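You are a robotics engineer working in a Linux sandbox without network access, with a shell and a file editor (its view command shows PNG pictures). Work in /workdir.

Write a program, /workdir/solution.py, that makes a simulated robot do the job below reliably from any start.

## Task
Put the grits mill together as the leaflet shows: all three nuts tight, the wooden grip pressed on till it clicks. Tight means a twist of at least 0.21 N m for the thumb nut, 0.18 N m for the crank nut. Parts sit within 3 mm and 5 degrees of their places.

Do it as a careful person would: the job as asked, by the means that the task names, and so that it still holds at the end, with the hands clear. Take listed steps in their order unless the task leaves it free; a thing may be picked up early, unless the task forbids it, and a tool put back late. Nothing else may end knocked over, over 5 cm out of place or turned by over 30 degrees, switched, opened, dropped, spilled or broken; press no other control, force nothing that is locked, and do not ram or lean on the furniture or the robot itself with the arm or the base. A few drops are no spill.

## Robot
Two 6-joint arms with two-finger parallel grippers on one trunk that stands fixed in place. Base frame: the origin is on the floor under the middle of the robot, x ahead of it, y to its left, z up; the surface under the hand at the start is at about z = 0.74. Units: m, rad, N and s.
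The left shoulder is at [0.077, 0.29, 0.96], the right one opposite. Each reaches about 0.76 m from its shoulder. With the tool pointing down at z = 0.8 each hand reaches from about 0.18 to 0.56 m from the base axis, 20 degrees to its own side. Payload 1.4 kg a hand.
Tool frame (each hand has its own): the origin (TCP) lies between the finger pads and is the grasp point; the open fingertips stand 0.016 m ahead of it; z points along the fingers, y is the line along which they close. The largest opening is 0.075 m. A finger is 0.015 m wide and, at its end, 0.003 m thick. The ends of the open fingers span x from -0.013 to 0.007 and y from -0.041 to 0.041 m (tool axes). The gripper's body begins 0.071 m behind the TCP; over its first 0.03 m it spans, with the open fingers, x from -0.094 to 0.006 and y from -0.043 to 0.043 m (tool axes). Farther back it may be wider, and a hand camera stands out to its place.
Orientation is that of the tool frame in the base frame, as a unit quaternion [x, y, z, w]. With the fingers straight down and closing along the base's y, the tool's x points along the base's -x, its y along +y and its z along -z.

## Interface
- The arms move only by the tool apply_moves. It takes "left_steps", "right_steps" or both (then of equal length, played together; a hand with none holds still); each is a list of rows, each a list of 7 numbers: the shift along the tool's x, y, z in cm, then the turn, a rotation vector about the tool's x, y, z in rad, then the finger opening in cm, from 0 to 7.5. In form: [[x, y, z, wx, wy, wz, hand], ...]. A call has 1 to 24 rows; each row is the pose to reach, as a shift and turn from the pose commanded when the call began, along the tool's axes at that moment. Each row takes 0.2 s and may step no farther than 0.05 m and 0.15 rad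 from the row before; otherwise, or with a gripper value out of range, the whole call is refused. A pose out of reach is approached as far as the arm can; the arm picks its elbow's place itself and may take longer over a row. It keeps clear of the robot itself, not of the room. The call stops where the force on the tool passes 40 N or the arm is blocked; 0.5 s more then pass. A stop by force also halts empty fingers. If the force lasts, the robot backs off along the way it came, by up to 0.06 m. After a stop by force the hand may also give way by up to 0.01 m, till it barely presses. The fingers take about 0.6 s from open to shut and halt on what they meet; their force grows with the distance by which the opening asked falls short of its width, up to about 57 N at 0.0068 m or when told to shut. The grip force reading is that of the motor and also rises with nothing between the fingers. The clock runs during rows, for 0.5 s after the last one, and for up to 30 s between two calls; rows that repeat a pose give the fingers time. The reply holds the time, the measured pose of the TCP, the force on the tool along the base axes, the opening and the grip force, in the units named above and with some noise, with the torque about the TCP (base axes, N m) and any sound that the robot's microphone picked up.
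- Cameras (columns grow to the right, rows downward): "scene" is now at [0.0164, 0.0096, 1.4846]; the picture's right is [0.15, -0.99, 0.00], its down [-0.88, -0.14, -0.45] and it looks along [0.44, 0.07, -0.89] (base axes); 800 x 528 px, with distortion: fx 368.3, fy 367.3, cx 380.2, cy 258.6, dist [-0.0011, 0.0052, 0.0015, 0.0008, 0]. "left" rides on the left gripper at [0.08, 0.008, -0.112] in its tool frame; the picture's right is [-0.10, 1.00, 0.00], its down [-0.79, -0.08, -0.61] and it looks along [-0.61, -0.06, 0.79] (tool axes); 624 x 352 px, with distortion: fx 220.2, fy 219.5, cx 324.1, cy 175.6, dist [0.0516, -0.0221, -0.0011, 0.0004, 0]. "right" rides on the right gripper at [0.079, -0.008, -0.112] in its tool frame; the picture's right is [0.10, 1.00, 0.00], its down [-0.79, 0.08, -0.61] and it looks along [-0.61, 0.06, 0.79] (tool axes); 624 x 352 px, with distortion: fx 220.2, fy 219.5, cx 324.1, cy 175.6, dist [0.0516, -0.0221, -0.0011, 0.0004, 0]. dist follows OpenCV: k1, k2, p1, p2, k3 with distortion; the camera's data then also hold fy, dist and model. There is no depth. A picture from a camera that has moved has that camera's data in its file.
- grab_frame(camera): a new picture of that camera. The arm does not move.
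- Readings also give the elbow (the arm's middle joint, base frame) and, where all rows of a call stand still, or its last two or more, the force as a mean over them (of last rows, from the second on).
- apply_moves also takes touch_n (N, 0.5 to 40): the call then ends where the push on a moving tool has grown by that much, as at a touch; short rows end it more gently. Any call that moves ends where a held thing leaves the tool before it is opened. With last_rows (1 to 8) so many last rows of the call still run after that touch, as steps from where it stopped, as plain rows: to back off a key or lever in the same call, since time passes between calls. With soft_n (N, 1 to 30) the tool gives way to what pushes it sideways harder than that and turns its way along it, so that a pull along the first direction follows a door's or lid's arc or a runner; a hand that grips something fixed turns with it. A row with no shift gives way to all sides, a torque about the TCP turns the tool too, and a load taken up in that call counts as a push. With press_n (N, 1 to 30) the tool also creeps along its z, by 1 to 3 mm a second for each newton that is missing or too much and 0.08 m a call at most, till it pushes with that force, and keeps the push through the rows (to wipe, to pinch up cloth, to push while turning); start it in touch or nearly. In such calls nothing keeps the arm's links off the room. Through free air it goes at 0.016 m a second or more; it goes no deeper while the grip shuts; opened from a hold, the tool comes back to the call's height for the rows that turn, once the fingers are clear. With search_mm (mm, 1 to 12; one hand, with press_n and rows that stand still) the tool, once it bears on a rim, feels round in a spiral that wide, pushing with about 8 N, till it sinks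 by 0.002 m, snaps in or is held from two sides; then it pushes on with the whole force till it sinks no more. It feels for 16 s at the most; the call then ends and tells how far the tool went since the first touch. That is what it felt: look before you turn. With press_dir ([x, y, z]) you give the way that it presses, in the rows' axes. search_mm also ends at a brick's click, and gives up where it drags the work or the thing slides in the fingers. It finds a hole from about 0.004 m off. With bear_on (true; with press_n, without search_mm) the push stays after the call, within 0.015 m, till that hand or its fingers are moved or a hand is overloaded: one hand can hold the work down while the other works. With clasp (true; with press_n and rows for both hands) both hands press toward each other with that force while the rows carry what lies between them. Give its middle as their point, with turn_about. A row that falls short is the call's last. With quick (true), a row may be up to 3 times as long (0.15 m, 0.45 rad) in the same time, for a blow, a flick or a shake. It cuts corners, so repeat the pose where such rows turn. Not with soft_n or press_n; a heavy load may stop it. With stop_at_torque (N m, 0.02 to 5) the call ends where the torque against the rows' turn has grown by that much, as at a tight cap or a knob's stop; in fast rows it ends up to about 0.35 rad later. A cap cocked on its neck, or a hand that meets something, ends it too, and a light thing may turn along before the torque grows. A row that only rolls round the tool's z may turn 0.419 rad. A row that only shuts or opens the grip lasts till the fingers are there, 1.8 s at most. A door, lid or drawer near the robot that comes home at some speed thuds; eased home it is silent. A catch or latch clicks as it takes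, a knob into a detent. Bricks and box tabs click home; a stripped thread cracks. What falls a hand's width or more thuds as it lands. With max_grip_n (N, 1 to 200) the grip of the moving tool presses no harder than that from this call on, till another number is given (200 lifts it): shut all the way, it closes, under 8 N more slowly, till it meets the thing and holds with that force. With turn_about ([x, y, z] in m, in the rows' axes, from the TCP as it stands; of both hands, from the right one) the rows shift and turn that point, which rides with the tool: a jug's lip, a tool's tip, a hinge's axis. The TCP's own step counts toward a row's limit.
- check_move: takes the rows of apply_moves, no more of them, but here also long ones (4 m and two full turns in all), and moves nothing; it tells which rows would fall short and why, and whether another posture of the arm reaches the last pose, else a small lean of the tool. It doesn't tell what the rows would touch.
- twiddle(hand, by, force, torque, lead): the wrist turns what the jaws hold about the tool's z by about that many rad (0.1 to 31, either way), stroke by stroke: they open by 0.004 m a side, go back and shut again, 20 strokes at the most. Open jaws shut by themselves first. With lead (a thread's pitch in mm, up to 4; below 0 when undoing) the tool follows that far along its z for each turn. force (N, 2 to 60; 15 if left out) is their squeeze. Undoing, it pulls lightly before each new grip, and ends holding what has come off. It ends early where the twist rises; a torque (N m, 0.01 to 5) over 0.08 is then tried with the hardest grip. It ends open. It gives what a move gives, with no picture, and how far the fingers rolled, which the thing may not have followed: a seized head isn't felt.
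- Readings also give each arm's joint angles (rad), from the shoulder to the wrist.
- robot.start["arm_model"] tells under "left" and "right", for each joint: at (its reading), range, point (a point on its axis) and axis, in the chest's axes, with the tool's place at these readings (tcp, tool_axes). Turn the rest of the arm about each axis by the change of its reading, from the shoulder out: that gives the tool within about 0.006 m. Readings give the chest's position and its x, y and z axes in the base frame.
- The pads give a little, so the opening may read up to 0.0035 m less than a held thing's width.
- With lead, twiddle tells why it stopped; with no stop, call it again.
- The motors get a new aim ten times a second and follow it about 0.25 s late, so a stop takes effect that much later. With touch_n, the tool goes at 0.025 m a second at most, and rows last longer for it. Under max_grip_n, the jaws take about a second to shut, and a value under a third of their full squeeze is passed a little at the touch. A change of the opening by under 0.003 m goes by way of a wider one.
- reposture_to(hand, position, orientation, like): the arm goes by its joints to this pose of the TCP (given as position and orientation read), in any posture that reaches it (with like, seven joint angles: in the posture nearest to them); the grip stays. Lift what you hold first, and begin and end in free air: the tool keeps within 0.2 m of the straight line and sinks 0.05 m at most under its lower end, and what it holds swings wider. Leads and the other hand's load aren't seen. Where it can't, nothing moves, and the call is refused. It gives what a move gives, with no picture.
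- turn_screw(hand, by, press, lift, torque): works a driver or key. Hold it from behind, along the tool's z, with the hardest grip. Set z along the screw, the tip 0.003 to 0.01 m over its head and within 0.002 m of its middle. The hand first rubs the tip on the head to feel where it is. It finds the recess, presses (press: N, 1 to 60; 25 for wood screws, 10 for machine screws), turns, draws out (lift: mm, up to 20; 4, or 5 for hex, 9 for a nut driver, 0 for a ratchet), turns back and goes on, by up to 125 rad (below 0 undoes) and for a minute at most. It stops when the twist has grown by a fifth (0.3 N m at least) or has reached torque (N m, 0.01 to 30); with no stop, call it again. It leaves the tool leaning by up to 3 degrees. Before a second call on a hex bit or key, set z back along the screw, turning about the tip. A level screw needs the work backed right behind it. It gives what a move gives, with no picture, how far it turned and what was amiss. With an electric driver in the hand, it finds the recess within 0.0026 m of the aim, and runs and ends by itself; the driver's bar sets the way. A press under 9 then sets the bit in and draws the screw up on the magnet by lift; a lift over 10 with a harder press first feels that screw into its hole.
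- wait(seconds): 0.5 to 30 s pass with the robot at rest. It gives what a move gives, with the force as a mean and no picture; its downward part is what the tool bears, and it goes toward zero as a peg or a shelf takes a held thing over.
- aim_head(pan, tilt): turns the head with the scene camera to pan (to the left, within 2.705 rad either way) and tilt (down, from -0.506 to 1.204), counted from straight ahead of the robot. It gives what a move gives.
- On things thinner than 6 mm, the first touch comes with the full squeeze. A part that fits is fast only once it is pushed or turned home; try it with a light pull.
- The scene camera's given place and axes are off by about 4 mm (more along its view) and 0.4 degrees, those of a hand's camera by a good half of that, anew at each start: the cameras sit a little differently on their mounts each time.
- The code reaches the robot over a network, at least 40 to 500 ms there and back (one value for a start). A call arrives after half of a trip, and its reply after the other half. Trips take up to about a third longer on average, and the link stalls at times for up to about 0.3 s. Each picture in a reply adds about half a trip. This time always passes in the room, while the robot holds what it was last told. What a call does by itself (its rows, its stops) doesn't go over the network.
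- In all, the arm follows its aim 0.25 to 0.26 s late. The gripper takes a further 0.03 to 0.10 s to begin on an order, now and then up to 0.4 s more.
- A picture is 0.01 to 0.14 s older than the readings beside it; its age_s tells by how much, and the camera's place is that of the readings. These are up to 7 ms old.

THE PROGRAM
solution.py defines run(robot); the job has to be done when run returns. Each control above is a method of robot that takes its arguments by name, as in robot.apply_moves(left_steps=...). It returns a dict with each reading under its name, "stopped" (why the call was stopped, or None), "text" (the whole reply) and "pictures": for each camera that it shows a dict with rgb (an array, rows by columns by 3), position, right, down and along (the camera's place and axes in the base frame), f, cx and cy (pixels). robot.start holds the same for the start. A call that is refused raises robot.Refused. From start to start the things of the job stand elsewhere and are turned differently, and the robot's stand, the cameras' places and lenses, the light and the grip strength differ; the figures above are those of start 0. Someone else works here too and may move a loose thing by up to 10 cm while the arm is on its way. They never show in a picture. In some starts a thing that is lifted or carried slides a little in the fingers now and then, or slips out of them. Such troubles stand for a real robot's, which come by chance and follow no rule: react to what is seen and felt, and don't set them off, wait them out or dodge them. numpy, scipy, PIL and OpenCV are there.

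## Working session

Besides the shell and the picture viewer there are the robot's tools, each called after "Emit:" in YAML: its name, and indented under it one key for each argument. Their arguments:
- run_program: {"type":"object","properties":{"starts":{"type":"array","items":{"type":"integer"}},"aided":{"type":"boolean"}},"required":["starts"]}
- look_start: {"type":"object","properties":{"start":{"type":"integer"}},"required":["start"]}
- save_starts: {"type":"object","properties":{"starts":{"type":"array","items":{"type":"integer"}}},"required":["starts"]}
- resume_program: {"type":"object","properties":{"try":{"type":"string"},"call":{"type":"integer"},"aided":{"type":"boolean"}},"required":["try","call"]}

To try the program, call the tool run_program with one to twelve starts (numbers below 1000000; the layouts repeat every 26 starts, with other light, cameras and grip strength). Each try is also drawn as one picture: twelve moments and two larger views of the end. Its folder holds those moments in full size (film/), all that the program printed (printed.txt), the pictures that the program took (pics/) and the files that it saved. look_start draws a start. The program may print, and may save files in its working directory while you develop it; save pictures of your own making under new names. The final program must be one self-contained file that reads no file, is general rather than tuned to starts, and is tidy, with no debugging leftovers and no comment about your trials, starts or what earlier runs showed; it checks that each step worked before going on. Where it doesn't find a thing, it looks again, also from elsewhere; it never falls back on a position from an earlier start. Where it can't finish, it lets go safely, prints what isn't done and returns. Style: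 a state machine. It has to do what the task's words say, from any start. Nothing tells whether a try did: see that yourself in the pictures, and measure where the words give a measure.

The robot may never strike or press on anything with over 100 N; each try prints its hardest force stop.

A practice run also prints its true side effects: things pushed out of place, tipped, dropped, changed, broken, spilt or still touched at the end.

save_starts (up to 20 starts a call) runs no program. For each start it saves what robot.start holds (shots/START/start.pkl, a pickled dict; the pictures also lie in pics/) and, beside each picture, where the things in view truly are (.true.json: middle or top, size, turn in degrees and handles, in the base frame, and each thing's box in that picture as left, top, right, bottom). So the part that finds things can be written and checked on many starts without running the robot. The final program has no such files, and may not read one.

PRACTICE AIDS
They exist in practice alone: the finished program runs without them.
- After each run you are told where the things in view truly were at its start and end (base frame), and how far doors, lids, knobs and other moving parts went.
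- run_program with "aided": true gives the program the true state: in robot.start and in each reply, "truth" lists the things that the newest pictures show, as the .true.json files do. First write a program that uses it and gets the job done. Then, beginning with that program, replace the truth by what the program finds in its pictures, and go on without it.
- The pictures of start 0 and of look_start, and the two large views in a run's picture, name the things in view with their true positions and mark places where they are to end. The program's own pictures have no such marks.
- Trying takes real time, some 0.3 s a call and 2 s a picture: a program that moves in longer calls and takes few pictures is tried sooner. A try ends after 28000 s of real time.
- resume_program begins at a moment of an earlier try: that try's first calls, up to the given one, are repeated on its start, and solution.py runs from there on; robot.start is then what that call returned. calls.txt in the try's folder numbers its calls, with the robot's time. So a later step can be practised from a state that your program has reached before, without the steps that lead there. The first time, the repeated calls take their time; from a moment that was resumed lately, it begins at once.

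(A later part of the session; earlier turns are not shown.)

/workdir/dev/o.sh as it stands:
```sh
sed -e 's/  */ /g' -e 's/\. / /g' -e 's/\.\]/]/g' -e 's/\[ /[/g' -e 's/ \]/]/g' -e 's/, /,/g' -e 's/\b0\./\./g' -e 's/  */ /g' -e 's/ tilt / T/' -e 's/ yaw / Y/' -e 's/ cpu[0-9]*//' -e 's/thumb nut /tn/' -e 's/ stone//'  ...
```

```bash
cd /workdir/dev; cat src/40_world.py src/45_eyes.py
```

```text
# ---------------------------------------------------------------------------- what is where

class Link:
    """The robot and its newest readings."""

    def __init__(self, robot):
        self.robot, self.joints, self.clicked = robot, {}, False
        self.adrift = set(SIDES)        # the arms whose commanded pose is not known
        self.note(robot.start)

    def note(self, reading):
        self.reading = reading
        sounds = reading.get("text", "").partition("heard:")[2]
        self.clicked |= "click" in sounds or "snap" in sounds
        self.clicked &= "pop" not in sounds
        for side in SIDES:
            self.joints[side] = np.delete(reading[f"{side}_joint angles"], 2)
        return reading

    def call(self, control, **arguments):
        try:
            return self.note(getattr(self.robot, control)(**arguments))
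        except self.robot.Refused as refusal:
            raise Setback(f"{control} was refused: {refusal}") from refusal

    def picture(self, camera):
        return self.robot.grab_frame(camera=camera)["pictures"][camera]


class Obstacles:
    """A cloud of points, the table, the robot's stand and any wall beside the table."""
    FAR = 0.08

    def __init__(self, cloud, table):
        self.tree, self.table = cKDTree(cloud, balanced_tree=False), table

    def distance(self, points):
        x, y, z = np.moveaxis(points, -1, 0)
        walls = np.minimum(self.table.left - y, y - self.table.right)
        stand = np.hypot(np.maximum(x - STAND_FRONT, 0), z - np.clip(z, STAND_BOTTOM, STAND_TOP))
        things = self.tree.query(points, eps=0.05, distance_upper_bound=self.FAR)[0]
        return np.min([things, stand, walls, z - TABLE], axis=0)


CELL, FARTHEST = 0.004, 0.8
GRID = np.dstack(np.meshgrid(np.arange(0.13, 0.95, CELL), np.arange(-0.8, 0.85, CELL),
                             indexing="ij"))


def at_height(spots, z):
    return np.concatenate([spots, np.full((*spots.shape[:-1], 1), z)], -1)


class Table:
    """The table's edges. At the back it ends where the leaflet or a wall stands on it."""

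    def __init__(self, cells):
        xs, ys = GRID[:, 0, 0], GRID[0, :, 1]
        self.front = xs[cells.mean(1) > 0.1].min()
        self.right, self.left = ys[cells.mean(0) > 0.1][[0, -1]]
        self.back = np.c_[(cells * xs[:, None]).max(0), ys][(ys > self.right + 0.03)
                                                            & (ys < self.left - 0.03)]
        self.cloud = np.vstack([at_height(self.back + (0.45 * height, 0), TABLE + height)
                                for height in np.arange(0, 0.3, 0.01)])

    def inset(self, spots):
        """How far spots lie from the nearest edge."""
        x, y = spots[..., 0], spots[..., 1]
        back = np.interp(y, self.back[:, 1], self.back[:, 0])
        return np.min([x - self.front, back - x, y - self.right, self.left - y], axis=0)

    def bears(self, spots):
        """Whether things may lie at spots; the robot's stand may hide the front of the table."""
        x, y = spots[..., 0], spots[..., 1]
        return ((np.maximum(self.inset(spots), self.inset(spots + (0.06, 0))) > 0)
                & (x < FARTHEST) & (y > self.right + 0.02) & (y < self.left - 0.02))


def put_thing(estimate, name, parent, pose, spread, axes=None):
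    """Set a thing at a pose, with doubt along axes that are level through its middle if not given."""
    if axes is None:
        axes = shift(*apply(pose, shape_of(name).centre))
    estimate.put(name, parent, inv(estimate.pose(parent)) @ pose)
    estimate.loosen(name, spread, inv(pose) @ axes)
    if not part_of(name).period:
        roll = estimate.slot[name].stop - 1
        estimate.covariance[roll] = estimate.covariance[:, roll] = 0


class World:
    """Where the things and the arms truly are, as far as the pictures have shown it."""

    def __init__(self, link):
        self.link = link
        self.estimate = estimate = Estimate(link.joints)
        self.things, self.mill = [], []
        self.held = {}
        self.mounts = {}
        self.table = Table(np.ones(GRID.shape[:2], bool))
        estimate.put("head", None, np.eye(4))
        estimate.put("scene camera", "head", np.eye(4), (0.004, 0.004, 0.006, 0.007, 0.007, 0.007))
        for side in SIDES:
            given = View(side, link.reading["pictures"][side]).given
            self.mounts[side] = inv(forward(side, link.joints[side])[0]) @ given
            estimate.put(f"{side} foot", None, np.eye(4))
            estimate.loosen(f"{side} foot", [0.005] * 3 + [0.004] * 3, shift(*shoulder(side)))
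            estimate.put(side, f"{side} foot", None, (0.006, 0.005, 0.005, 0.03, 0.03, 0.03))
            estimate.put(f"{side} hand", side, np.eye(4))
            estimate.put(f"{side} camera", f"{side} hand", self.mounts[side],
                         (0.0025, 0.0025, 0.003, 0.004, 0.004, 0.004))

    def pose(self, name):
        return self.estimate.pose(name)

    def middle(self, name):
        return apply(self.pose(name), shape_of(name).centre)

    def seat(self, name):
        return self.pose(part_of(name).host) @ seat_on_host(name)

    def off_seat(self, name):
        """A part's pose, counted from its seat."""
        return inv(self.seat(name)) @ self.pose(name)

    def height(self, name):
        return part_of(name).seat + self.off_seat(name)[2, 3]

    def put(self, name, parent, pose, spread, axes=None):
        put_thing(self.estimate, name, parent, pose, spread, axes)
        if name not in self.things:
            self.things.append(name)

    def forget(self, name):
        self.things = [thing for thing in self.things if thing != name]

    def loose(self):
        return [name for name in self.things
                if name in LEAFLET and name not in [*self.mill, *self.held.values()]]

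    def obstacles(self, without=(), hands=()):
        """What is in the way: the things that nobody holds, and hands at the given poses."""
        clouds = [apply(self.pose(name), shape_of(name).cloud(0.003)) for name in self.things
                  if name not in [*without, *self.held.values()]]
        balls, ways = hand_balls(0.04)[:, None], unit(np.array(list(product((-1, 0, 1), repeat=3))))
        clouds += [apply(hand, balls[..., :3] + balls[..., 3:] * ways).reshape(-1, 3)
                   for hand in hands]
        return Obstacles(np.vstack([self.table.cloud, *clouds]), self.table)

    def ground(self, name, points):
        """The height of what would bear the named thing at each point."""
        height = np.full(points.shape[:-1], TABLE)
        for slab in self.things:
            if kind_of(slab) in SLABS and name in LEAFLET:
                *halves, top = SLABS[kind_of(slab)]
                over = (np.abs(apply(inv(self.pose(slab)), points)[..., :2]) < halves).all(-1)
                height[over] = TABLE + top
        return height

    def resting(self, name, pose, spot=None):
        """A pose let down onto the ground, with the thing's middle over spot."""
        if spot is not None:
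            pose = shift(*(spot[:2] - apply(pose, shape_of(name).centre)[:2])) @ pose
        points = apply(pose, shape_of(name).points)
        return shift(z=(self.ground(name, points) - points[:, 2]).max()) @ pose

    def hovering(self, name, pose):
        """How far a tilted thing is from touching what would have to prop it up."""
        points = apply(pose, shape_of(name).points)
        ground = self.ground(name, points)
        gaps = [(points[:, 2] - level)[ground == level].min() for level in np.unique(ground)]
        askew = min(abs(tilt_of(pose) - abs(rest)) for rest in part_of(name).rests)
        return min(2 * shape_of(name).radius * askew, np.ptp(gaps) or np.inf)

    def settle(self, name):
        """Take into account that a loose thing touches the ground."""
        points = apply(self.pose(name), shape_of(name).points)
        lowest = points[:, 2].argmin()
        drop = self.ground(name, points)[lowest] - points[lowest, 2]
        if abs(drop) < 0.005:
            self.estimate.raise_point(name, points[lowest], drop)

    def downhill(self, name, spot, margin):
        """The way that the ground falls under a thing at a spot; zero where it is level."""
        ring = circle(shape_of(name).radius + margin, 0)
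        heights = self.ground(name, ring + np.r_[spot[:2], TABLE])
        return unit((heights.max() - heights) @ ring)
# ---------------------------------------------------------------------------- finding things

Guess = namedtuple("Guess", "score pose spread doubt")
FLAT = (0.012, 0.012, 0.0007, 0.003, 0.003, 0.2)
UNEVEN = (0.012, 0.012, 0.002, 0.2, 0.2, 0.2)
UPRIGHT = (0.002, 0.002, 0.001, 0.02, 0.02, 0)
SWUNG = (0.0005, 0.0005, 0.0006, 0.015, 0.03, 0.06)
FINGERS = ["finger+", "finger-"]
PLAIN_ENOUGH = 0.85
BORNE_OUT = 0.35
SWINGING = ["crank", "grip"]


class Eyes:
    """Takes pictures and brings the world into line with them."""

    def __init__(self, world):
        self.world, self.link, self.whites = world, world.link, {}

    def take_picture(self, camera):
        """A new picture, with the robot's hands masked."""
        world, estimate = self.world, self.world.estimate
        view = View(f"{camera} camera", self.link.picture(camera))
        if camera == "scene":
            estimate.put("head", None, view.given, [0.0003] * 3 + [0.001] * 3)
        else:
            self.link.joints[camera] = inverse(camera, view.given @ inv(world.mounts[camera]))
            hand, half = f"{camera} hand", self.link.reading[f"{camera}_grip_width"] / 2
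            estimate.put(hand, camera, np.eye(4), [0.0006] * 3 + [0.003] * 3)
            for name, way in zip(FINGERS, (1, -1)):
                estimate.put(name, hand, shift(y=way * half), [0.0003] * 3 + [0] * 3)
            view.hide_behind([(SHAPES["palm"], inv(estimate.frame[view.camera]))])
        view.hide_behind([(SHAPES["stand"], self.seen(view, None))])
        for side in set(SIDES) - {camera}:
            balls = hand_balls(round(self.link.reading[f"{side}_grip_width"], 2))
            view.hide_balls(apply(self.seen(view, side), balls[:, :3]), balls[:, 3] + 0.012)
        view.white = self.whites.get(view.camera, self.whites.get("scene camera", view.white))
        return view

    def seen(self, view, name):
        """A thing's pose in the camera's frame."""
        return inv(self.world.pose(view.camera)) @ self.world.pose(name)

    def in_view(self, view, names):
        return [name for name in names
                if view.shows(apply(self.seen(view, name), shape_of(name).points[::7])).any()]

    def masked(self, view, names):
        """The same picture, less what the named things cover."""
        view = copy.copy(view)
        items = [(shape_of(name), self.seen(view, name)) for name in self.in_view(view, names)]
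        if items:
            view.hide_behind(items)
        return view

    def clear_for(self, view, names):
        """The same picture, less what covers the named things."""
        return self.masked(view, [name for name in self.world.things if name not in names + BOARDS])

    def balance_white(self, view, points):
        """Take the brightest of some points on the boards or the table as white."""
        points = apply(inv(self.world.pose(view.camera)), points)
        tones = view.sample(view.tones, view.project(points[view.shows(points)]))
        if len(tones) > 200:
            bright = tones[np.argsort(tones[:, 2])[int(0.7 * len(tones)):int(0.92 * len(tones))]]
            view.white = self.whites[view.camera] = np.median(bright, axis=0)
            view.colour_maps.clear()

    def find_table(self, view):
        points = apply(inv(self.world.pose(view.camera)), at_height(GRID, TABLE))
        wood = view.sample(view.likeness("wood"), view.project(points)) * view.shows(points)
        cells = cv2.morphologyEx((cv2.blur(wood, (3, 3)) > 0.4).astype(np.uint8), cv2.MORPH_OPEN,
                                 np.ones((3, 3)))
        _, labels, stats, _ = cv2.connectedComponentsWithStats(cells)
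        cells *= (stats[:, cv2.CC_STAT_AREA] > 1500)[labels]
        if cells.mean() < 0.15:
            raise Setback("the table is not to be seen")
        self.world.table = Table(cv2.morphologyEx(cells, cv2.MORPH_CLOSE, np.ones((1, 45)),
                                                  borderValue=0) | cells)

    @staticmethod
    def scores(estimate, view, names):
        """How well the edges and colours of a picture bear out each thing; None if it hardly shows."""
        scores = {}
        for name, outline in zip(names, estimate.outlines(view, names)):
            borne, total = view.support(outline)
            scores[name] = borne / (total + 2) if total > 5 else None
        return scores

    def colour_spots(self, view, name, near):
        """The places on the table with the most of a thing's colour."""
        world, shape = self.world, shape_of(name)
        points = apply(inv(world.pose(view.camera)),
                       at_height(GRID, TABLE + 0.005 + min(shape.centre[2], 0.025)))
        like = view.sample(view.likeness(shape.colour), view.project(points))
        like *= view.shows(points) & world.table.bears(GRID)
        coarse = max(1, int(shape.radius / CELL / 12))
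        like = cv2.blur(like, (coarse, coarse))[::coarse, ::coarse]
        spots, size = GRID[::coarse, ::coarse], 0.55 * max(shape.radius, 0.012) / CELL / coarse
        blob = sum(weight * cv2.GaussianBlur(like, (0, 0), blur, borderType=cv2.BORDER_CONSTANT)
                   for weight, blur in ((1, size), (-0.7, 2 * size)))
        peaks = (blob > 0.02) & (blob == cv2.dilate(blob, np.ones((9, 9))))
        peaks &= self.is_open(name, spots, near)
        simple = len(part_of(name).rests) == 1 and not part_of(name).period
        return spots[peaks][np.argsort(-blob[peaks])[:14 if simple else 5]]

    def is_open(self, name, spots, near):
        """Whether a thing may be at each spot: close enough, and not where another one is."""
        world, possible = self.world, np.ones(spots.shape[:-1], bool)
        if near is not None:
            possible &= norm(spots - near[:2], axis=-1) < 0.16
        for other in world.things:
            rivals = kind_of(name) == kind_of(other) or (name in LEAFLET and other in LEAFLET)
            if other != name and rivals and other not in world.held.values():
                room = max(shape_of(other).radius * (0.3 if other == "crank" else 0.55), 0.015)
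                possible &= norm(spots - world.middle(other)[:2], axis=-1) > room
        return possible

    def ways_to_lie(self, name, spot):
        """The turns in which a thing may lie at a spot, each with its spread and doubt."""
        part, downhill = part_of(name), self.world.downhill(name, spot, 0.012)
        leans = [0] + [share * part.leans for share in (0.05, 0.45, 0.85)] * bool(downhill.any())
        for rest, lean in product(part.rests, sorted(set(leans))):
            leaning = from_twist(np.r_[0, 0, 0, lean * np.cross((0, 0, 1), downhill)])
            period = part.period or 2 * PI * (abs(np.sin(rest)) > 0.1)
            for yaw in around(max(1, round(period / (0.26 if part.period else 0.52))), period):
                yield (leaning @ turn_z(yaw) @ turn_x(rest), UNEVEN if lean else FLAT,
                       0.02 * bool(lean) + 0.01 * lean + 0.06 * bool(rest) + 0.001 * rest)

    def rough_guess(self, view, name, spot, turn, spread, doubt):
        world, shape = self.world, shape_of(name)
        camera = world.pose(view.camera)
        pose = world.resting(name, turn, spot)
        middle = apply(inv(camera) @ pose, shape.centre)
        reach = min(int((0.4 * shape.radius + 0.008) * view.focal[0] / norm(middle)), 90) + 1
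        offset, score = view.best_shift(shape, inv(camera) @ pose, reach)
        ray = camera[:3, :3] @ view.ray(view.project(middle) + offset)
        for _ in range(2):
            drop = apply(pose, shape.centre)[2] - camera[2, 3]
            pose = world.resting(name, turn, camera[:3, 3] + ray * drop / min(ray[2], -0.1))
        return Guess(score * view.fullness(shape, inv(camera) @ pose) - doubt, pose, spread, doubt)

    def refined(self, view, name, guess):
        trial, shape = Estimate(), shape_of(name)
        trial.put(view.camera, None, self.world.pose(view.camera), [0.001] * 3 + [0.004] * 3)
        put_thing(trial, name, None, guess.pose, guess.spread)
        size = shape.radius / norm((guess.pose - trial.pose(view.camera))[:3, 3]) * view.focal[0]
        trial.fit(view, [name], [width for width in COARSE if width < max(size / 6, 2)] + [0.7])
        pose = trial.pose(name)
        seen = inv(trial.pose(view.camera)) @ pose
        score = (1.3 * (self.scores(trial, view, [name])[name] or 0)
                 + 0.7 * view.colour_match(shape, seen, 0)[0, 0])
        if guess.spread is UNEVEN:
            score -= 40 * np.clip(self.world.hovering(name, pose) - 0.002, 0, 0.004)
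        return guess._replace(score=score * view.fullness(shape, seen) - guess.doubt, pose=pose)

    def misses(self, view, name):
        """Whether a thing's place is in plain sight, and the thing does not show there."""
        view = self.clear_for(view, [name])
        guess = Guess(0, self.world.pose(name), (0.002, 0.002, 0.001, 0.02, 0.02, 0.02), 0)
        share = view.fullness(shape_of(name), self.seen(view, name))
        return share > 0.6 and self.refined(view, name, guess).score < 0.85 * PLAIN_ENOUGH * share

    def recognise(self, view, name, near=None, likely=()):
        """Look for a thing, at its likely poses and wherever its colour shows."""
        view, guesses = self.clear_for(view, [name]), []
        for spot in self.colour_spots(view, name, near):
            rough = [self.rough_guess(view, name, spot, *way)
                     for way in self.ways_to_lie(name, spot)]
            rough.sort(key=lambda guess: -guess.score)
            best_of_kind = {guess.doubt: guess for guess in reversed(rough[3:])}
            guesses += rough[:3] + list(best_of_kind.values())
        top = max([guess.score for guess in guesses], default=0)
        return self.adopt(view, name, [*likely, *(g for g in guesses if g.score > top - 0.3)])

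    def adopt(self, view, name, guesses):
        """Set a thing at the best of some guesses, if the picture bears that out."""
        world, view = self.world, self.clear_for(view, [name])
        guesses = [self.refined(view, name, guess) for guess in guesses]
        guesses = [guess for guess in guesses
                   if world.table.bears(apply(guess.pose, shape_of(name).centre)[:2])]
        best = max(guesses, key=lambda guess: guess.score, default=None)
        if best is None or best.score < PLAIN_ENOUGH:
            return False
        pose = best.pose
        if best.spread is FLAT:
            pose = world.resting(name, levelled(pose) if tilt_of(pose) < 0.1 else pose)
        if name in world.mill and abs(wrap(yaw_of(pose) - yaw_of(world.pose(name)))) > PI / 2:
            pose = pose @ turn_z(PI)
        if name == "crank nut" and self.is_reversed(view, pose):
            pose = pose @ shift(z=shape_of(name).height) @ turn_x(PI)
        world.put(name, None, pose, best.spread)
        world.estimate.fit(view, [name], FINE[1:])
        if name in LEAFLET:
            world.settle(name)
        return True

    def is_reversed(self, view, pose):
        """Whether the crank nut's dark hole shows where its cap should, or the other way round."""
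        seen = inv(self.world.pose(view.camera)) @ pose
        facing_away = unit(seen[:3, 3]) @ seen[:3, 2]
        rings = [circle(radius, 0.016 * (facing_away < 0)) for radius in (0.002, 0.008)]
        middle, rim = view.sample(view.tones, view.project(apply(seen, rings)))[..., 2]
        hole = np.median(middle) < np.quantile(rim, 0.35) - 0.13
        return abs(facing_away) > 0.5 and norm(seen[:3, 3]) < 0.35 and hole != (facing_away > 0)

    def fit(self, view, names, widths=COARSE):
        """Fit those of the named things that the picture bears out; gives their scores."""
        world = self.world
        view = self.clear_for(view, names)
        names, doubtful = self.in_view(view, names), {}
        while names:
            trial = world.estimate.fork()
            trial.fit(view, names, widths)
            scores = self.scores(trial, view, names)
            poor = {name: score for name, score in scores.items()
                    if score is not None and score < BORNE_OUT}
            if not poor:
                world.estimate = trial
                return scores | doubtful
            doubtful |= poor
            names = [name for name in names if name not in poor]
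        return doubtful

    def follow(self, view, name, spread, axes=np.eye(4), turns=(0,)):
        """Catch up with a thing that may have jumped; gives its score."""
        view, before = self.clear_for(view, [name]), self.world.estimate
        best = self.scores(before, view, [name])[name] or 0
        for turn in turns:
            trial = before.fork()
            trial.frame[name] = trial.frame[name] @ turn_z(turn)
            trial.loosen(name, spread, axes)
            trial.shift_onto(view, name, 25)
            trial.fit(view, [name], COARSE[2:])
            score = self.scores(trial, view, [name])[name] or 0
            if score > best + 0.07 * (self.world.estimate is before):
                self.world.estimate, best = trial, score
        return best

    def find_crank(self, view):
        """Find which way the crank has swung and how it droops; gives its and the grip's scores."""
        world, shape = self.world, SHAPES["crank"]
        names = [name for name in SWINGING if name in world.mill]
        view, to_camera = self.clear_for(view, names), self.seen(view, None)
        droops = (0,) if "grip" in names else (DROOP, 0) if "crank nut" in world.mill else (DROOP,)
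        poses = [world.seat("crank") @ turn_z(yaw) @ shift(z=0.006 * droop) @ turn_y(droop)
                 for yaw in yaw_of(world.off_seat("crank")) + around(72) for droop in droops]

        def merit(pose):
            seen = to_camera @ pose
            return view.best_shift(shape, seen, 4)[1] * view.fullness(shape, seen)

        def fitted(pose):
            trial = world.estimate.fork()
            put_thing(trial, "crank", "spindle", pose, SWUNG, pose)
            trial.fit(view, names, COARSE[2:])
            scores, seen = self.scores(trial, view, names), to_camera @ trial.pose("crank")
            score = 1.3 * (scores["crank"] or 0) + 0.7 * view.colour_match(shape, seen, 0)[0, 0]
            return score * view.fullness(shape, seen), trial, scores

        in_sight = view.fullness(shape, to_camera @ poses[0])
        trials = [fitted(pose) for pose in poses[:len(droops)]]
        if max(trial[0] for trial in trials) < 1.25 * max(in_sight, 0.6):
            others = map(fitted, sorted(poses[len(droops):], key=merit)[-3:])
            trials += [trial for trial in others if trial[0] > PLAIN_ENOUGH]
        score, estimate, scores = max(trials, key=lambda trial: trial[0])
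        if score < 0.85 * PLAIN_ENOUGH * max(in_sight, 0.5):
            return dict.fromkeys(names, 0.0 if in_sight > 0.6 else None)
        world.estimate = estimate
        return scores

    def look(self, camera, also=()):
        """Take a picture with a hand and place it by the boards, the mill and the fingers."""
        world = self.world
        view = self.take_picture(camera)
        fixed = [name for name in world.mill if name not in SWINGING]
        names = [name for name in world.things
                 if name in [*BOARDS, *fixed, world.held.get(camera), *also]] + FINGERS
        if view.camera not in self.whites:
            world.estimate.fit(view, FINGERS, COARSE[2:])
            world.estimate.shift_onto(self.masked(view, FINGERS), "base", 45)
        view.scores = self.fit(view, names, COARSE[2 * (view.camera in self.whites):])
        if view.camera not in self.whites:
            self.balance_white(view, np.vstack([apply(world.pose(name), shape_of(name).cloud(0.01))
                                                for name in BOARDS]))
        view = self.masked(view, FINGERS)
        if "crank" in world.mill and self.in_view(view, ["hopper", "crank"]):
            view.scores |= self.find_crank(view)
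        return view
```

```bash
cd /workdir/dev; cat debug.py; sed -n '/^Gate/,$p' src/20_shapes.py | head -90; grep -n "^def \|^[A-Z_, ]* = " src/10_base.py | cut -c1-110
```

```text
import pickle, traceback, time, io, gzip, base64
np.set_printoptions(suppress=True,linewidth=250,precision=1)
class _Pick(pickle.Pickler):
    def persistent_id(s,o):
        if isinstance(o,type) and globals().get(o.__name__) is o and o.__module__==Job.__module__: return o.__name__
        if isinstance(o,State): return 'State.'+o.name
        if isinstance(o,_Spy): return 'ROBOT'
class _Unpick(pickle.Unpickler):
    def persistent_load(s,k): return s.robot if k=='ROBOT' else eval(k)
class _Spy:
    def __init__(s,robot): s.r=robot; s.Refused=robot.Refused; s.start=robot.start; s.n=0; s.log=[]; s.truth={}; s.t=robot.start['t']; s.out=open('out.txt','w'); s.keep('start',{},robot.start)
    def say(s,*a): s.out.write(' '.join(map(str,a))+'\n'); s.out.flush()
    def keep(s,c,k,r):
        s.t=r.get('t',s.t); s.now=r.get('truth') or []
        e={a:b for a,b in r.items() if a!='pictures'}
        if c in('start','grab_frame'): e['pictures']={a:{x:(cv2.imencode('.png',np.ascontiguousarray(y))[1] if x=='rgb' else y) for x,y in p.items()} for a,p in r.get('pictures',{}).items()}
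        s.log.append((c,k,e))
        for l in r.get('text','').split('\n'):
            if 'heard' in l or 'reach' in l or 'stopped' in l: s.say('  !',s.n,l[:200])
    def __getattr__(s,c):
        def f(**k):
            r=getattr(s.r,c)(**k); s.n+=1; s.keep(c,k,r); return r
        return f
def _truth_of(job,spy,name):
    c=job.world.middle(name); ts=[t for t in spy.now if TNAMES.get(t['name'])==kind_of(name)]
    return min(ts,key=lambda t:norm(c-t['centre']),default=None)
def _cmp(job,spy,name):
    w=job.world
    if name not in w.things: return ''
    t=_truth_of(job,spy,name); b=_truth_of(job,spy,'base')
    if b: spy.truth['base']=b
    if not t: return ''
    e=(w.middle(name)-t['centre'])*1000; b=spy.truth.get('base'); s=f'e{e.round()}'
    if b and name!='base' and part_of(name).host in w.mill and norm(w.off_seat(name)[:2,3])<.03:
        B=shift(*b['centre'][:2],TABLE)@turn_z(yaw_of(w.pose('base'))+wrap(np.radians(b['yaw'])-yaw_of(w.pose('base')),PI))
        s=f"est{apply(inv(w.pose('base')),w.middle(name))*1000-[0,0,shape_of(name).centre[2]*1000]} true{apply(inv(B),t['centre'])*1000-[0,0,shape_of(name).centre[2]*1000]}"
    return s+f" tilt {np.degrees(tilt_of(w.pose(name))):.0f}/{t['tilt']} yaw {np.degrees(yaw_of(w.pose(name))):.0f}/{t['yaw']:.0f}"
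def _instrument(get,spy):
    def after(cls,name,fn):
        f=getattr(cls,name)
        def g(s,*a,**k):
            r=f(s,*a,**k)
            try: fn(s,r,*a,**k)
            except Exception: spy.say('dbg',traceback.format_exc()[-200:])
            return r
        setattr(cls,name,g)
    cmp=lambda n=None:_cmp(get(),spy,n or get().name)
    ab=lambda n:n[:2]+n[-1]
    after(Eyes,'look',lambda s,v,c,also=():spy.say('  look',spy.n,c[0],' '.join(f'{ab(n)}{x*100:.0f}' for n,x in v.scores.items() if x is not None and (x<.45 or n in('base',get().name))),cmp()))
    after(Eyes,'recognise',lambda s,r,v,n,*a:spy.say('  rec',spy.n,v.camera[0],n,r,cmp(n) if r else ''))
    after(Worker,'look_at_mill',lambda s,r:s.arm.held and spy.say('   mill',cmp()))
    after(Worker,'land',lambda s,r,g,o:spy.say('  land',g.height,o*1000,cmp()))
    for f in('takes_thread','sinks_in'): after(Worker,f,lambda s,r,g,p:spy.say('  passed',r,cmp()))
    after(Eyes,'find_crank',lambda s,r,v:spy.say('   crank',round(r['crank'] or -1,2),cmp('crank')))
    after(Arm,'nudge',lambda s,r,p,m:get().state is State.STRAIGHTEN and spy.say('  nudge',m*1000,cmp('crank nut')))
    after(Worker,'lower',lambda s,r,h:spy.say('  lower',round(h,3),cmp()))
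    after(Worker,'take_hold',lambda s,r,n,a,g:spy.say('  hold',n,a.reads('grip_width')*1000,a.reads('grip_force'),to_twist(inv(s.world.pose(n)@g.pose)@a.pose)*1000,cmp(n)))
    after(Worker,'release',lambda s,r,a:spy.say('  released',cmp()))
    after(Arm,'turn',lambda s,r,p,c,a,**k:'force' in k and spy.say('  turn',spy.n,round(a[-1],2),r,'Mz',s.reads('torque')[2],'F',s.reads('wrist_force'),'w',s.reads('grip_width'),cmp(),(_truth_of(get(),spy,'crank') or {}).get('yaw') if 'crank' in s.world.mill else ''))
    after(Arm,'slide',lambda s,r,p,v=0,f=0:np.any(f) and spy.say('  push',f,s.reads('wrist_force'),(s.pose-p)[:3,3]*1000,cmp()))
    after(Planner,'next_move',lambda s,m,n,l:spy.say('  plan',m.arm.side,round(m.grasp.dislike,2),m.final,m.target[:3,3]*100))
    after(Planner,'shove',lambda s,m,n,g,l:spy.say('  drag',m.arm.side,round(m.grasp.dislike,2),l*100))
    after(Planner,'stroke',lambda s,m,*a:spy.say('  stroke',m.arm.side,round(m.grasp.dislike,2),round(m.angle,2)))
    after(Planner,'crank_hold',lambda s,m:spy.say('  crank_hold',m.arm.side,round(m.grasp.dislike,2),round(m.angle,2)))
def run(robot):
    spy=_Spy(robot); cks={}
    if CHECKPOINT:
        u=_Unpick(io.BytesIO(gzip.decompress(base64.b64decode(CHECKPOINT)))); u.robot=spy; spy.n,job=u.load(); exec(PATCH)
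    else: job=Job(spy)
    _instrument(lambda:job,spy); real=print; msgs=[]
    globals()['print']=lambda *a:(spy.say('>>>',*a),msgs.append(' '.join(a)[:70]))
    try:
        while job.state is not State.DONE:
            b=io.BytesIO(); rd=job.link.reading; job.link.reading={k:v for k,v in rd.items() if k not in('pictures','truth')}; _Pick(b).dump((spy.n,job)); job.link.reading=rd; cks[spy.n]=gzip.compress(b.getvalue(),1)
            spy.say(f'#{spy.n} t{spy.t:.0f} cpu{time.process_time():.0f}',job.state.name,job.name); job.step()
            if eval(STOP): msgs.append('debug stop'); break
    except Exception: spy.say(traceback.format_exc()); msgs.append(traceback.format_exc()[-250:])
    globals()['print']=real; print(f't{spy.t:.0f}',' | '.join(msgs)[-600:])
    pickle.dump(spy.log,open('log.pkl','wb')); pickle.dump(cks,open('cks.pkl','wb'))
Gate = namedtuple("Gate", "height keyed mouth", defaults=[False, 0.0])


def from_all_sides(top, side, bottom, width):
    """Holds across a small round part, at these heights for a hand from its top, side or bottom."""
    return tuple(Hold(shift(z=z) @ turn_y(angle), width, turns)
                 for z, angle, turns in ((top, 0, 1), (side, PI / 2, 2), (bottom, PI, 1)))


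@dataclass(frozen=True)
class Part:
    """What the job needs to know about a part; heights are above the base's feet."""
    host: str = ""              # the part that it goes onto
    seat: float = 0.0           # height of its underside in the finished mill
    clear: float = 0.0          # height from which it must come straight down
    gates: tuple = ()
    holds: tuple = ()
    weight: float = 0.0
    tight: float = 0.0          # the twist that makes a nut tight
    gap: float = 0.02           # how much wider than it the fingers open
    rests: tuple = (0.0,)       # the tilts at which it lies still on level ground
    leans: float = 0.25         # how far the edge of a board may tilt it from those
    period: float = 0.0         # the turn after which it looks the same; 0 for a round part


PARTS = {
    "board": Part(leans=0, period=PI),
    "socket": Part(),
    "base": Part(holds=(Hold(shift(z=0.043), 0.026, 6),), leans=0, period=PI),
    "pan": Part("base", 0.014, 0.11, (Gate(0.034),),
                (Hold(shift(0, 0.0641, 0.015) @ turn_x(-0.113), 0.0024, 2),), 1.25, gap=0.016),
    "bed stone": Part("base", 0.034, 0.11, (Gate(0.045, True),),
                      (Hold(shift(z=0.031), 0.024),), 3.6),
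    "spindle": Part("base", 0.02, 0.085, (Gate(0.068), Gate(0.045)),
                    (Hold(shift(z=0.092), 0.012),), 1.5, rests=(PI / 2,), leans=0),
    "runner stone": Part("base", 0.054, 0.177, (Gate(0.149, False, 0.014), Gate(0.075, True, 0.014)),
                         (Hold(shift(z=0.0335), 0.028),), 3.4),
    "case": Part("base", 0.04, 0.177, (Gate(0.076), Gate(0.055, False, 0.043)),
                 (Hold(shift(z=0.056), 0.0525, 24),), 2.3, period=PI),
    "thumb nut": Part("base", 0.088, 0.12, (Gate(0.097),),
                      from_all_sides(0.011, 0.01, 0.005, 0.0275),
                      0.3, tight=0.21, gap=0.014, rests=(0, PI / 2, PI), leans=0.9),
    "hopper": Part("case", 0.086, 0.177, (Gate(0.098),),
                   (Hold(shift(0, 0.0417, 0.052), 0.0026, 2),), 0.7, gap=0.016, rests=(0, 1.05)),
    "crank": Part("spindle", 0.146, 0.18, (Gate(0.163), Gate(0.156, True)),
                  tuple(Hold(shift(x, 0, 0.0095), 0.012, 2) for x in (0.025, 0.05)), 0.8,
                  rests=(0, PI / 2, -PI / 2), leans=0.45, period=2 * PI),
    "crank nut": Part("spindle", 0.156, 0.185, (Gate(0.163),),
                      from_all_sides(0.0105, 0.008, 0.005, 0.025),
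                      0.2, tight=0.18, gap=0.014, rests=(0, PI / 2, PI), leans=0.9),
    "grip": Part("crank", 0.156, 0.19, (Gate(0.174),), from_all_sides(0.031, 0.03, 0.028, 0.025),
                 0.1, rests=(0, 1.5, PI), leans=0),
}
THREAD = 0.00125 / (2 * PI)
DROOP = 0.14                # how the crank hangs till its nut is tight
BEARING = shift(z=0.018)    # the point of the spindle about which it can lean
CRANK_PIN = Hold(shift(0.084, 0, 0.02), 0.0076)
LEAFLET = ["pan", "bed stone", "spindle", "runner stone", "case", "thumb nut 1", "thumb nut 2",
           "hopper", "crank", "crank nut", "grip"]
BOARDS = ["board 1", "board 2"]
OFF_AXIS = {"thumb nut 1": 0.078, "thumb nut 2": -0.078, "grip": 0.084}
SLABS = {"board": (0.125, 0.15, 0.01), "base": (0.1, 0.072, 0.013)}
SOCKET = np.array([0.08, 0.07, 0.01])


def part_of(name):
    return PARTS[kind_of(name)]


def seat_on_host(name):
    part = part_of(name)
    return shift(OFF_AXIS.get(name, 0), 0, part.seat - PARTS[part.host].seat)


def filled(radius, *spans):
    """Balls (x, y, z, radius) that fill a box."""
    return list(product(*(np.linspace(low + radius, high - radius,
                                      max(1, round((high - low) / radius / 1.3)))
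                          for low, high in spans), [radius]))


@cache
def hand_balls(opening):
    """The room that a hand takes up: its body, camera, bracket, wrist and fingers."""
    balls = (filled(21, (-96, 9), (-60, 60), (-110, -67))
             + filled(21, (66, 108), (-30, 30), (-142, -100))
             + filled(18, (-20, 90), (-24, 24), (-148, -112))
             + filled(40, (-90, 4), (-45, 45), (-190, -95))
             + filled(50, (-94, 6), (-50, 50), (-280, -140)))
    for z in (13.5, 10, 6, 1, -5, -12, -21, -32, -45, -60):
23:PI = np.pi
24:TABLE = 0.74
25:STAND_FRONT, STAND_BOTTOM, STAND_TOP = 0.168, 0.79, 0.866       # the slab that bears the arms
26:SIDES = {"left": 1.0, "right": -1.0}
35:def shift(x=0.0, y=0.0, z=0.0):
39:def turn_x(angle):
44:def turn_y(angle):
49:def turn_z(angle):
54:def spin(centre, angle):
59:def from_twist(twist):
65:def to_twist(pose):
69:def adjoint(pose):
75:def apply(pose, points):
79:def unit(vectors):
83:def yaw_of(pose):
87:def tilt_of(pose):
91:def levelled(pose):
95:def wrap(angle, period=2 * PI):
99:def around(count, period=2 * PI):
105:UPPER_ARM, FOREARM, ELBOW_BEND, WRIST = 0.264, 0.25224, 0.24017, 0.074
106:WRIST_TO_TOOL = np.array([0.044, 0.0, 0.1664])
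107:JOINT_LOW = np.array([-2.583, -1.535, 0.035, -1.535, 0.035, -2.059])
108:JOINT_HIGH = np.array([3.019, 2.059, 3.054, 1.535, 3.106, 2.059])
111:def shoulder(side):
115:def bearing(side, point):
121:def forward(side, joints):
135:def inverse(side, poses):
155:def slack(joints):
161:def point_rates(side, joints, point):
167:def pointing_down(point, yaw, pitch):
```

```bash
cd /workdir/dev; sed -n '/^def hand_balls/,$p' src/20_shapes.py; sed -n '100,171p' src/10_base.py; cat fake.py t_m.py; ./o.sh 020_start141 170 | grep -n -A32 '^#612'
```

```text
def hand_balls(opening):
    """The room that a hand takes up: its body, camera, bracket, wrist and fingers."""
    balls = (filled(21, (-96, 9), (-60, 60), (-110, -67))
             + filled(21, (66, 108), (-30, 30), (-142, -100))
             + filled(18, (-20, 90), (-24, 24), (-148, -112))
             + filled(40, (-90, 4), (-45, 45), (-190, -95))
             + filled(50, (-94, 6), (-50, 50), (-280, -140)))
    for z in (13.5, 10, 6, 1, -5, -12, -21, -32, -45, -60):
        radius = np.interp(z, (-60, -13, 13.5), (14, 4, 1.5))
        back = np.interp(z, (-60, 13.5), (-96, -7))
        balls += [(x, way * (500 * opening + radius), z, radius)
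                  for x, _ in filled(radius, (back, 6)) for way in (1, -1)]
    return np.array(balls) / 1000

    return np.arange(count) * period / count


# ---------------------------------------------------------------------------- the arms' geometry

UPPER_ARM, FOREARM, ELBOW_BEND, WRIST = 0.264, 0.25224, 0.24017, 0.074
WRIST_TO_TOOL = np.array([0.044, 0.0, 0.1664])
JOINT_LOW = np.array([-2.583, -1.535, 0.035, -1.535, 0.035, -2.059])
JOINT_HIGH = np.array([3.019, 2.059, 3.054, 1.535, 3.106, 2.059])


def shoulder(side):
    return np.array([0.06, 0.3 * SIDES[side], 0.96])


def bearing(side, point):
    """The direction from the arm's first axis to a point."""
    x, y = point[:2] - shoulder(side)[:2]
    return np.arctan2(y, x)


def forward(side, joints):
    """The tool's pose, and the twist about the base origin that each joint gives it."""
    sign = -SIDES[side]
    links = [(shoulder(side), 2, sign, 0), ((0.02, 0, 0), 1, 1, 0), ((0, 0, UPPER_ARM), 1, 1, 0),
             ((-0.06, 0, 0.245), 1, 1, 0), ((0, 0, WRIST), 0, sign, PI / 2),
             ((0, 0, 0), 2, sign, 0)]
    pose, points, axes = np.eye(4), [], []
    for angle, (offset, axis, way, zero) in zip(joints, links):
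        pose = pose @ shift(*offset) @ (turn_x, turn_y, turn_z)[axis](way * (angle - zero))
        points.append(pose[:3, 3])
        axes.append(way * pose[:3, axis])
    return pose @ shift(*WRIST_TO_TOOL), np.c_[np.cross(points, axes), axes].T


def inverse(side, poses):
    """The joint angles for tool poses; the arm is stretched where it is too short."""
    sign, axes = -SIDES[side], poses[..., :3, :3]
    x, y, z = np.moveaxis(poses[..., :3, 3] - axes @ WRIST_TO_TOOL - shoulder(side), -1, 0)
    azimuth = np.arctan2(y, x)
    c, s = np.cos(azimuth)[..., None], np.sin(azimuth)[..., None]
    ahead = c * axes[..., 0, :] + s * axes[..., 1, :]
    aside = c * axes[..., 1, :] - s * axes[..., 0, :]
    pitch = np.arctan2(ahead[..., 2], axes[..., 2, 2]) % (2 * PI)
    lean = -np.arcsin(np.clip(aside[..., 2], -1, 1))
    roll = np.arctan2(aside[..., 0], aside[..., 1])
    out, up = np.hypot(x, y) - 0.02 - WRIST * np.sin(pitch), z - WRIST * np.cos(pitch)
    cosine = (out ** 2 + up ** 2 - UPPER_ARM ** 2 - FOREARM ** 2) / (2 * UPPER_ARM * FOREARM)
    bend = np.arccos(np.clip(cosine, -1, 1))
    lift = np.arctan2(out, up) - np.angle(UPPER_ARM + FOREARM * np.exp(1j * bend))
    elbow = bend + ELBOW_BEND
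    return np.stack([sign * azimuth, lift, elbow, pitch - lift - elbow,
                     PI / 2 + sign * lean, sign * roll], -1)


def slack(joints):
    """How far postures are from the joints' ends and from a stretched arm."""
    return np.minimum(np.minimum(joints - JOINT_LOW, JOINT_HIGH - joints).min(-1),
                      (joints[..., 2] - ELBOW_BEND - 0.1) / 2)


def point_rates(side, joints, point):
    """The velocity that each joint gives a point which rides with the tool."""
    twists = forward(side, joints)[1]
    return twists[:3] + np.cross(twists[3:].T, point).T


def pointing_down(point, yaw, pitch):
    """A tool pose with the fingers down, leaning by pitch toward the direction yaw."""
    return shift(*point) @ turn_z(yaw) @ turn_y(PI - pitch)


"""Blind kinematic fake: exercises planner + job logic on all layouts."""
import sys,pickle,time,traceback; sys.path[:0]=['/workdir/dev']
from core import *
import core, lay
exec(open('/workdir/dev/truthlib.py').read())
np.set_printoptions(suppress=True,linewidth=200,precision=2)
class R:
    class Refused(Exception): pass
    def __init__(s,n):
        s.start=pickle.load(open(f'/workdir/shots/{n}/start.pkl','rb')); s.r=dict(s.start); s.r['stopped']=None; s.n=n; s.cmd={}; s.t=0; s.k=0; s.pics=0; s.calls=0
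    def setp(s,h,T): s.calls+=1; s.cmd[h]=T; s.r[h+'_joint angles']=np.insert(inverse(h,T),2,0); return dict(s.r)
    def reposture_to(s,hand,position,orientation,like):
        T=shift(*position); T[:3,:3]=Rotation.from_quat(orientation).as_matrix(); return s.setp(hand,T)
    def apply_moves(s,**k):
        h='left' if 'left_steps' in k else 'right'; r=np.array(k[h+'_steps']); s.t+=len(r)*.2+.8; q=3 if k.get('quick') else 1
        d=np.diff(np.vstack([np.zeros(7),r]),axis=0); assert norm(d[:,:3],axis=1).max()<5*q and 0<=r[:,6].min() and r[:,6].max()<=7.5
        s.r[h+'_grip_width']=r[-1,6]/100 or s.job.width; s.r['text']='heard: snap' if s.job.state is State.PRESS else ''; s.r['stopped']=None
        s.r[h+'_torque']=[0,0,0.6]
        if 'stop_at_torque' in k:
            s.k+=1; s.r[h+'_torque']=[0,0,0.1]
            if s.k%3==0: s.r['stopped']='torque'
        return s.setp(h,s.cmd[h]@from_twist(r[-1,:6]/[100,100,100,1,1,1]))
    def aim_head(s,**k): return dict(s.r)
class V: scores=Counter({n:1 for n in LEAFLET+['base']})
class FakeEyes:
    def __init__(s,w,r): s.w=w; s.r=r; s.tt=true_things(lay.things(r.n))
    def take_picture(s,c): s.r.pics+=1; return V
    def look(s,c,also=()): s.r.pics+=1; return V
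    def balance_white(s,*a): pass
    def find_table(s,v):
        f=min(min(t['centre'][0]-min(t['size'][:2])/2 for T,t in s.tt.values())-0.03,0.29); l=max(t['centre'][1]+t['size'][1]/2 for T,t in s.tt.values())+0.04
        s.w.table=Table((GRID[...,0]>f)&(GRID[...,0]<f+.55)&(GRID[...,1]<l)&(GRID[...,1]>l-1.28))
    def misses(s,*a): return False
    def adopt(s,v,n,g): return s.recognise(v,n)
    def follow(s,*a,**k): return 1
    def recognise(s,v,name,near=None,likely=()):
        w=s.w
        if name in w.things:
            P=w.pose(name)
            if s.r.job.visits[name,State.SET_DOWN]:
                t=tilt_of(P); rest=min(part_of(name).rests,key=lambda r:abs(r-t)); ax=unit(np.cross((0,0,1),P[:3,2])); w.put(name,None,w.resting(name,from_twist(np.r_[0,0,0,ax*(rest-t)])@P,w.middle(name)),FLAT)
            return True
        if name not in s.tt:
            if near is None: return False
            w.put(name,None,w.resting(name,np.eye(4),np.array([w.table.front+.04,-.25])),FLAT); return True
        T,t=s.tt[name]; c=np.array(t['centre'])
        if t['tilt']>2 and name!='spindle':
            d=w.downhill(name,c,0.005)
            if name=='crank': d=T[:3,0]*(np.sign(T[:3,0]@d) or 1)
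            if not d.any(): d=np.array([np.cos(s.r.n),np.sin(s.r.n),0])
            T=w.resting(name,from_twist(np.r_[0,0,0,np.radians(t['tilt'])*np.cross((0,0,1),d)])@T,c)
        w.put(name,None,T,FLAT); return True
Worker.takes_thread=lambda *a:True
Arm.lead=lambda s,j,w,f:np.zeros(6)
def one(n):
    r=R(n); j=r.job=Job(r); j.eyes=FakeEyes(j.world,r); out=[]; t0=time.time(); core.print=lambda *a:out.append('<'+' '.join(a)+'>')
    P=j.planner
    def wrapf(name,fmt):
        f=getattr(P,name)
        def g(*a,**k):
            t=time.time(); m=f(*a,**k); out.append(fmt(m,*a)+(f'({time.time()-t:.0f}s)' if time.time()-t>3 else '')); return m
        setattr(P,name,g)
    ab=lambda n:n[:2]+n[-1]
    wrapf('next_move',lambda m,n,l:f'{ab(n)}{m.arm.side[0].upper()}{m.grasp.dislike*100:.0f}'+('' if m.final else '>'))
    wrapf('shove',lambda m,n,g,l:f'DRAG{m.arm.side[0]}{m.grasp.dislike*100:.0f}:{norm(l)*100:.0f}cm{m.target[:2,3]}')
    wrapf('stroke',lambda m,n,*a:f'~{m.arm.side[0]}{m.grasp.dislike*100:.0f}/{m.angle:.1f}')
    wrapf('crank_hold',lambda m:f'H{m.grasp.dislike:.1f}/{m.angle:.1f}')
    try: j.run()
    except Exception: out.append(traceback.format_exc()[-700:])
    return f'{n} {r.t:.0f}s {r.calls}c {r.pics}p cpu{time.time()-t0:.0f} '+' '.join(out).replace('<The mill is together.>','OK').replace('0/-2.9','').replace('L0','L').replace('R0','R')
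if __name__=='__main__':
    from multiprocessing import Pool
    cv2.setNumThreads(1)
    for x in Pool(2).imap(one,[int(a) for a in sys.argv[1:]] or range(26)): print(x[:900],flush=True)
from rp import *
core.print=lambda *a:None
def at(r,n):
    j=r.job(n-1); r.n=n-1; j.link.note(r.get(max(i for i in range(n) if r.log[i][0]!='grab_frame'))); j.arm=[a for a in j.arms if a.side==r.log[n][1]['camera']][0]; return j
if __name__=='__main__':
    ims=[]; V=[]; f=Eyes.look
    def g(*a): V.append(f(*a)); return V[-1]
    Eyes.look=g
    for a in sys.argv[1:]:
        run,n=a.split(':'); n=int(n); r=Replay(run if '_' in run else '020_start'+run); j=at(r,n); w=j.world; b=w.middle('base')
        try: j.look_at_mill()
        except Setback as e: print(e)
        v=V[-1]; print(a,j.state,j.name,{k:round(float(x),2) for k,x in v.scores.items() if x is not None},b,w.middle('base'),w.middle(j.name)-w.middle('base'),[np.subtract(t['centre'],u['centre']) for t in r.truth(n,j.name) for u in r.truth(n,'base')])
        v.cover[:]=9; ims.append(overlay(j,v,w.mill+[j.name]+BOARDS,1.25,False))
    while len(ims)%2: ims.append(ims[0]*0)
    save(np.vstack([np.hstack(ims[i:i+2]) for i in range(0,len(ims),2)]))
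360:#612 t1376 RECOVER crank nut
361- released 
362-#614 t1379 CHOOSE crank nut
363-#616 t1386 FIND crank nut
364- look 619 r e[-2 -1 -0] T0/0 Y0/-90
365- rec 619 r crank nut True e[-1 -1 1] T6/0 Y-0/-90
366-#619 t1393 PICK crank nut
367- plan right .48 False [32.2 -16.4 75]
368- look 621 r bae70 
369- ! 623 right hand out of reach,approached as far as the arm can: row 3 (row 3: the arm would meet the robot's body; short by .005 m and .0 rad)
370->>> crank nut: the right arm stopped: out of reach
371-#623 t1417 RECOVER crank nut
372- released 
373-#625 t1420 CHOOSE crank nut
374-#627 t1428 FIND crank nut
375- look 630 r e[-1 -1 1] T6/0 Y-0/-90
376- rec 630 r crank nut True e[-2 -1 -0] T0/0 Y-0/-90
377-#630 t1435 PICK crank nut
378- plan right 1.05 False [32.2 -16.4 75]
379- look 632 r bae64 
380- ! 633 right hand out of reach,approached as far as the arm can: row 2 (row 2: the arm would meet the robot's body; short by .011 m and .0 rad)
381->>> crank nut: the right arm stopped: out of reach
382-#633 t1470 RECOVER crank nut
383- released 
384-#635 t1473 CHOOSE crank nut
385-#637 t1480 FIND crank nut
386- look 640 r e[-2 -1 -0] T0/0 Y-0/-90
387- rec 640 r crank nut True e[-1 -1 1] T5/0 Y0/-90
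388-#640 t1487 PICK crank nut
389- plan right .48 False [32.2 -16.4 75]
390- look 642 r bae63 
391- ! 643 right hand out of reach,approached as far as the arm can: row 1 (row 1: the arm would meet the robot's body; short by .003 m and .017 rad)
392->>> crank nut: the right arm stopped: out of reach
```

```bash
cd /workdir/dev; ./o.sh 020_start143 170 | sed -n '/INSERT crank nut/,/SCREW crank nut/p' | grep -v ' crank \.' | head -30;  ./o.sh 020_start143 150 | sed -n '/PRESS grip/,/INSPECT/p' | grep -v '^ crank' | head -32
```

```text
#571 t1181 INSERT crank nut
 look 573 r bae55 crt85 est[.9 1.1 188] true[-0 -1 188] T0/1 Y76/69
 mill est[.9 1.1 188] true[-0 -1 188] T0/1 Y76/69
 lower .168 est[.8 -2 168.4] true[.9 -4 167] T1/1 Y76/69
 look 576 r bae54 crt71 spe38 rue21 est[1.1 -2.9 166.6] true[.9 -4 167] T1/1 Y77/69
 mill est[1.1 -2.9 166.6] true[.9 -4 167] T1/1 Y77/69
 land .163 [0 0] est[-.4 -1.5 161.6] true[.9 -3 162] T1/1 Y77/69
 passed False est[-.8 -1.3 170.1] true[-.1 -3 170] T1/1 Y76/69
 look 582 r bae51 rue36 crt81 spe24 est[.2 -1.8 170] true[-.1 -3 170] T1/1 Y76/69
 mill est[.2 -1.8 170] true[-.1 -3 170] T1/1 Y76/69
 land .163 [1.5 0] est[.4 -.5 162.5] true[-0 -2 162] T1/1 Y77/69
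 passed False est[-.7 -0 170.9] true[-0 -2 170] T1/1 Y77/70
 look 590 r bae52 rue39 crt81 est[.7 -1 170.1] true[-0 -2 170] T1/1 Y77/70
 mill est[.7 -1 170.1] true[-0 -2 170] T1/1 Y77/70
 land .163 [.8 1.3] est[0 1.4 162.9] true[1 -2 162] T1/1 Y77/70
 passed False est[.6 .8 167.9] true[1 -1 168] T1/1 Y77/70
 look 598 r bae55 crt80 est[1.6 .1 167.6] true[1 -1 168] T1/1 Y77/70
 mill est[1.6 .1 167.6] true[1 -1 168] T1/1 Y77/70
 land .163 [-.7 1.3] est[1.5 4.2 165.1] true[3 1.9 165] T3/2 Y77/70
 passed True est[2.7 1.7 164.1] true[3 -.1 163] T3/1 Y37/30
#606 t1249 LET_GO crank nut
 released est[2.6 5.1 164] true[1 -2 162] T2/1 Y37/31
#609 t1253 CHECK crank nut
 look 610 r bae65 rue40 crt73 est[3 .1 161.4] true[1 -2 162] T1/1 Y37/31
#610 t1253 HOLD_CRANK crank nut
 stroke left .0 -2.88
 crank_hold right .84 .0
 look 613 r bae78 crt73 est[1.9 -.7 162.2] true[1 -2 162] T2/1 Y37/31
 hold crank 7.0 58.3 [-.2 -0 -.5 .7 1.2 2.3] est[-5.2 -41.5 141.9] true[-3.7 -42.9 141] T8/8 Y-98/-96
#616 t1271 SCREW crank nut
#716 t1493 PRESS grip
 push (0,0,-4) [.3 -.6 4.3] [.3 -2 .7] est[-2.5 -86.9 153.2] true[-1.5 -87 154.5] T2/5 Y42/39
 push (0,0,-8) [-1.3 -1.1 7.9] [-2 -1 -1.7] est[-4.9 -85.9 150.8] true[-1.5 -88 152.5] T2/5 Y43/39
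 ! 720 heard: snap
 push (0,0,-12) [-1.8 -1.8 8.2] [-.6 -2.8 -2.5] est[-3.5 -87.7 150] true[-1.5 -88 151.5] T2/4 Y42/38
#720 t1500 LET_GO grip
 released est[-2.7 -84.8 154.5] true[-2.5 -88 153.5] T2/2 Y42/38
#723 t1504 CHECK grip
 look 724 r bae65 grp69 est[-2.5 -87.5 152.6] true[-2.5 -88 153.5] T2/2 Y43/38
#724 t1504 CHOOSE grip
#724 t1504 STRAIGHTEN spindle
 stroke left .0 -.26
 look 730 l bae66 spe68 est[1.3 -1.5 20.5] true[-0 -2 20.5] T2/2 Y-29/-99
 hold crank nut 24.8 58.2 [-.7 .7 .3 -2.2 5.3 -1.9] est[2.7 -3.4 156.6] true[1.9 -3 156] T2/2 Y37/61
 look 734 l bae62 spe72 est[1 -1.2 20.6] true[1 -2 20.5] T2/2 Y-29/-99
 nudge [-2.1 2.6 0] est[2 -2.6 156.6] true[1.9 -3 156] T2/2 Y37/60
 look 736 l bae65 spe75 est[1.1 -1.2 20.6] true[1 -2 20.5] T2/2 Y-29/-99
 nudge [-2.2 2.6 0] est[2.1 -2.7 156.6] true[1.9 -3 156] T2/2 Y37/60
 look 738 l bae65 spe76 est[1.1 -1.2 20.6] true[1 -2 20.5] T2/2 Y-29/-100
 nudge [-2.3 2.6 0] est[2.2 -2.6 156.5] true[1.9 -3 156] T2/2 Y37/60
 look 740 l bae63 spe74 est[1.1 -1.2 20.6] true[1 -2 20.5] T2/2 Y-29/-99
 nudge [-2.3 2.5 0] est[2.2 -2.6 156.5] true[1.9 -3 156] T2/2 Y37/60
 released est[1.1 -1.2 20.6] true[-0 -2 20.5] T2/2 Y-29/-99
 look 745 l bae65 spe59 est[1.3 -1.7 20.6] true[-0 -2 20.5] T2/2 Y-29/-99
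#745 t1539 STRAIGHTEN spindle
 stroke left .0 -.26
 look 747 l bae66 spe66 est[1.3 -1.7 20.6] true[-0 -2 20.5] T2/2 Y-29/-99
 hold crank nut 25.0 57.9 [-.1 .7 -.2 -1.6 2.1 -1.6] est[2.8 -4.1 156.5] true[.9 -3 156] T2/2 Y37/60
 look 751 l bae66 spe72 est[.9 -1.3 20.6] true[-0 -2 20.5] T2/2 Y-29/-99
 nudge [-1.9 3 0] est[1.8 -3 156.5] true[.9 -3 156] T2/2 Y37/60
 look 753 l bae64 spe70 est[.9 -1.3 20.6] true[-0 -2 20.5] T2/2 Y-29/-100
 nudge [-1.9 3 0] est[1.8 -3 156.5] true[.9 -3 156] T2/2 Y37/60
```

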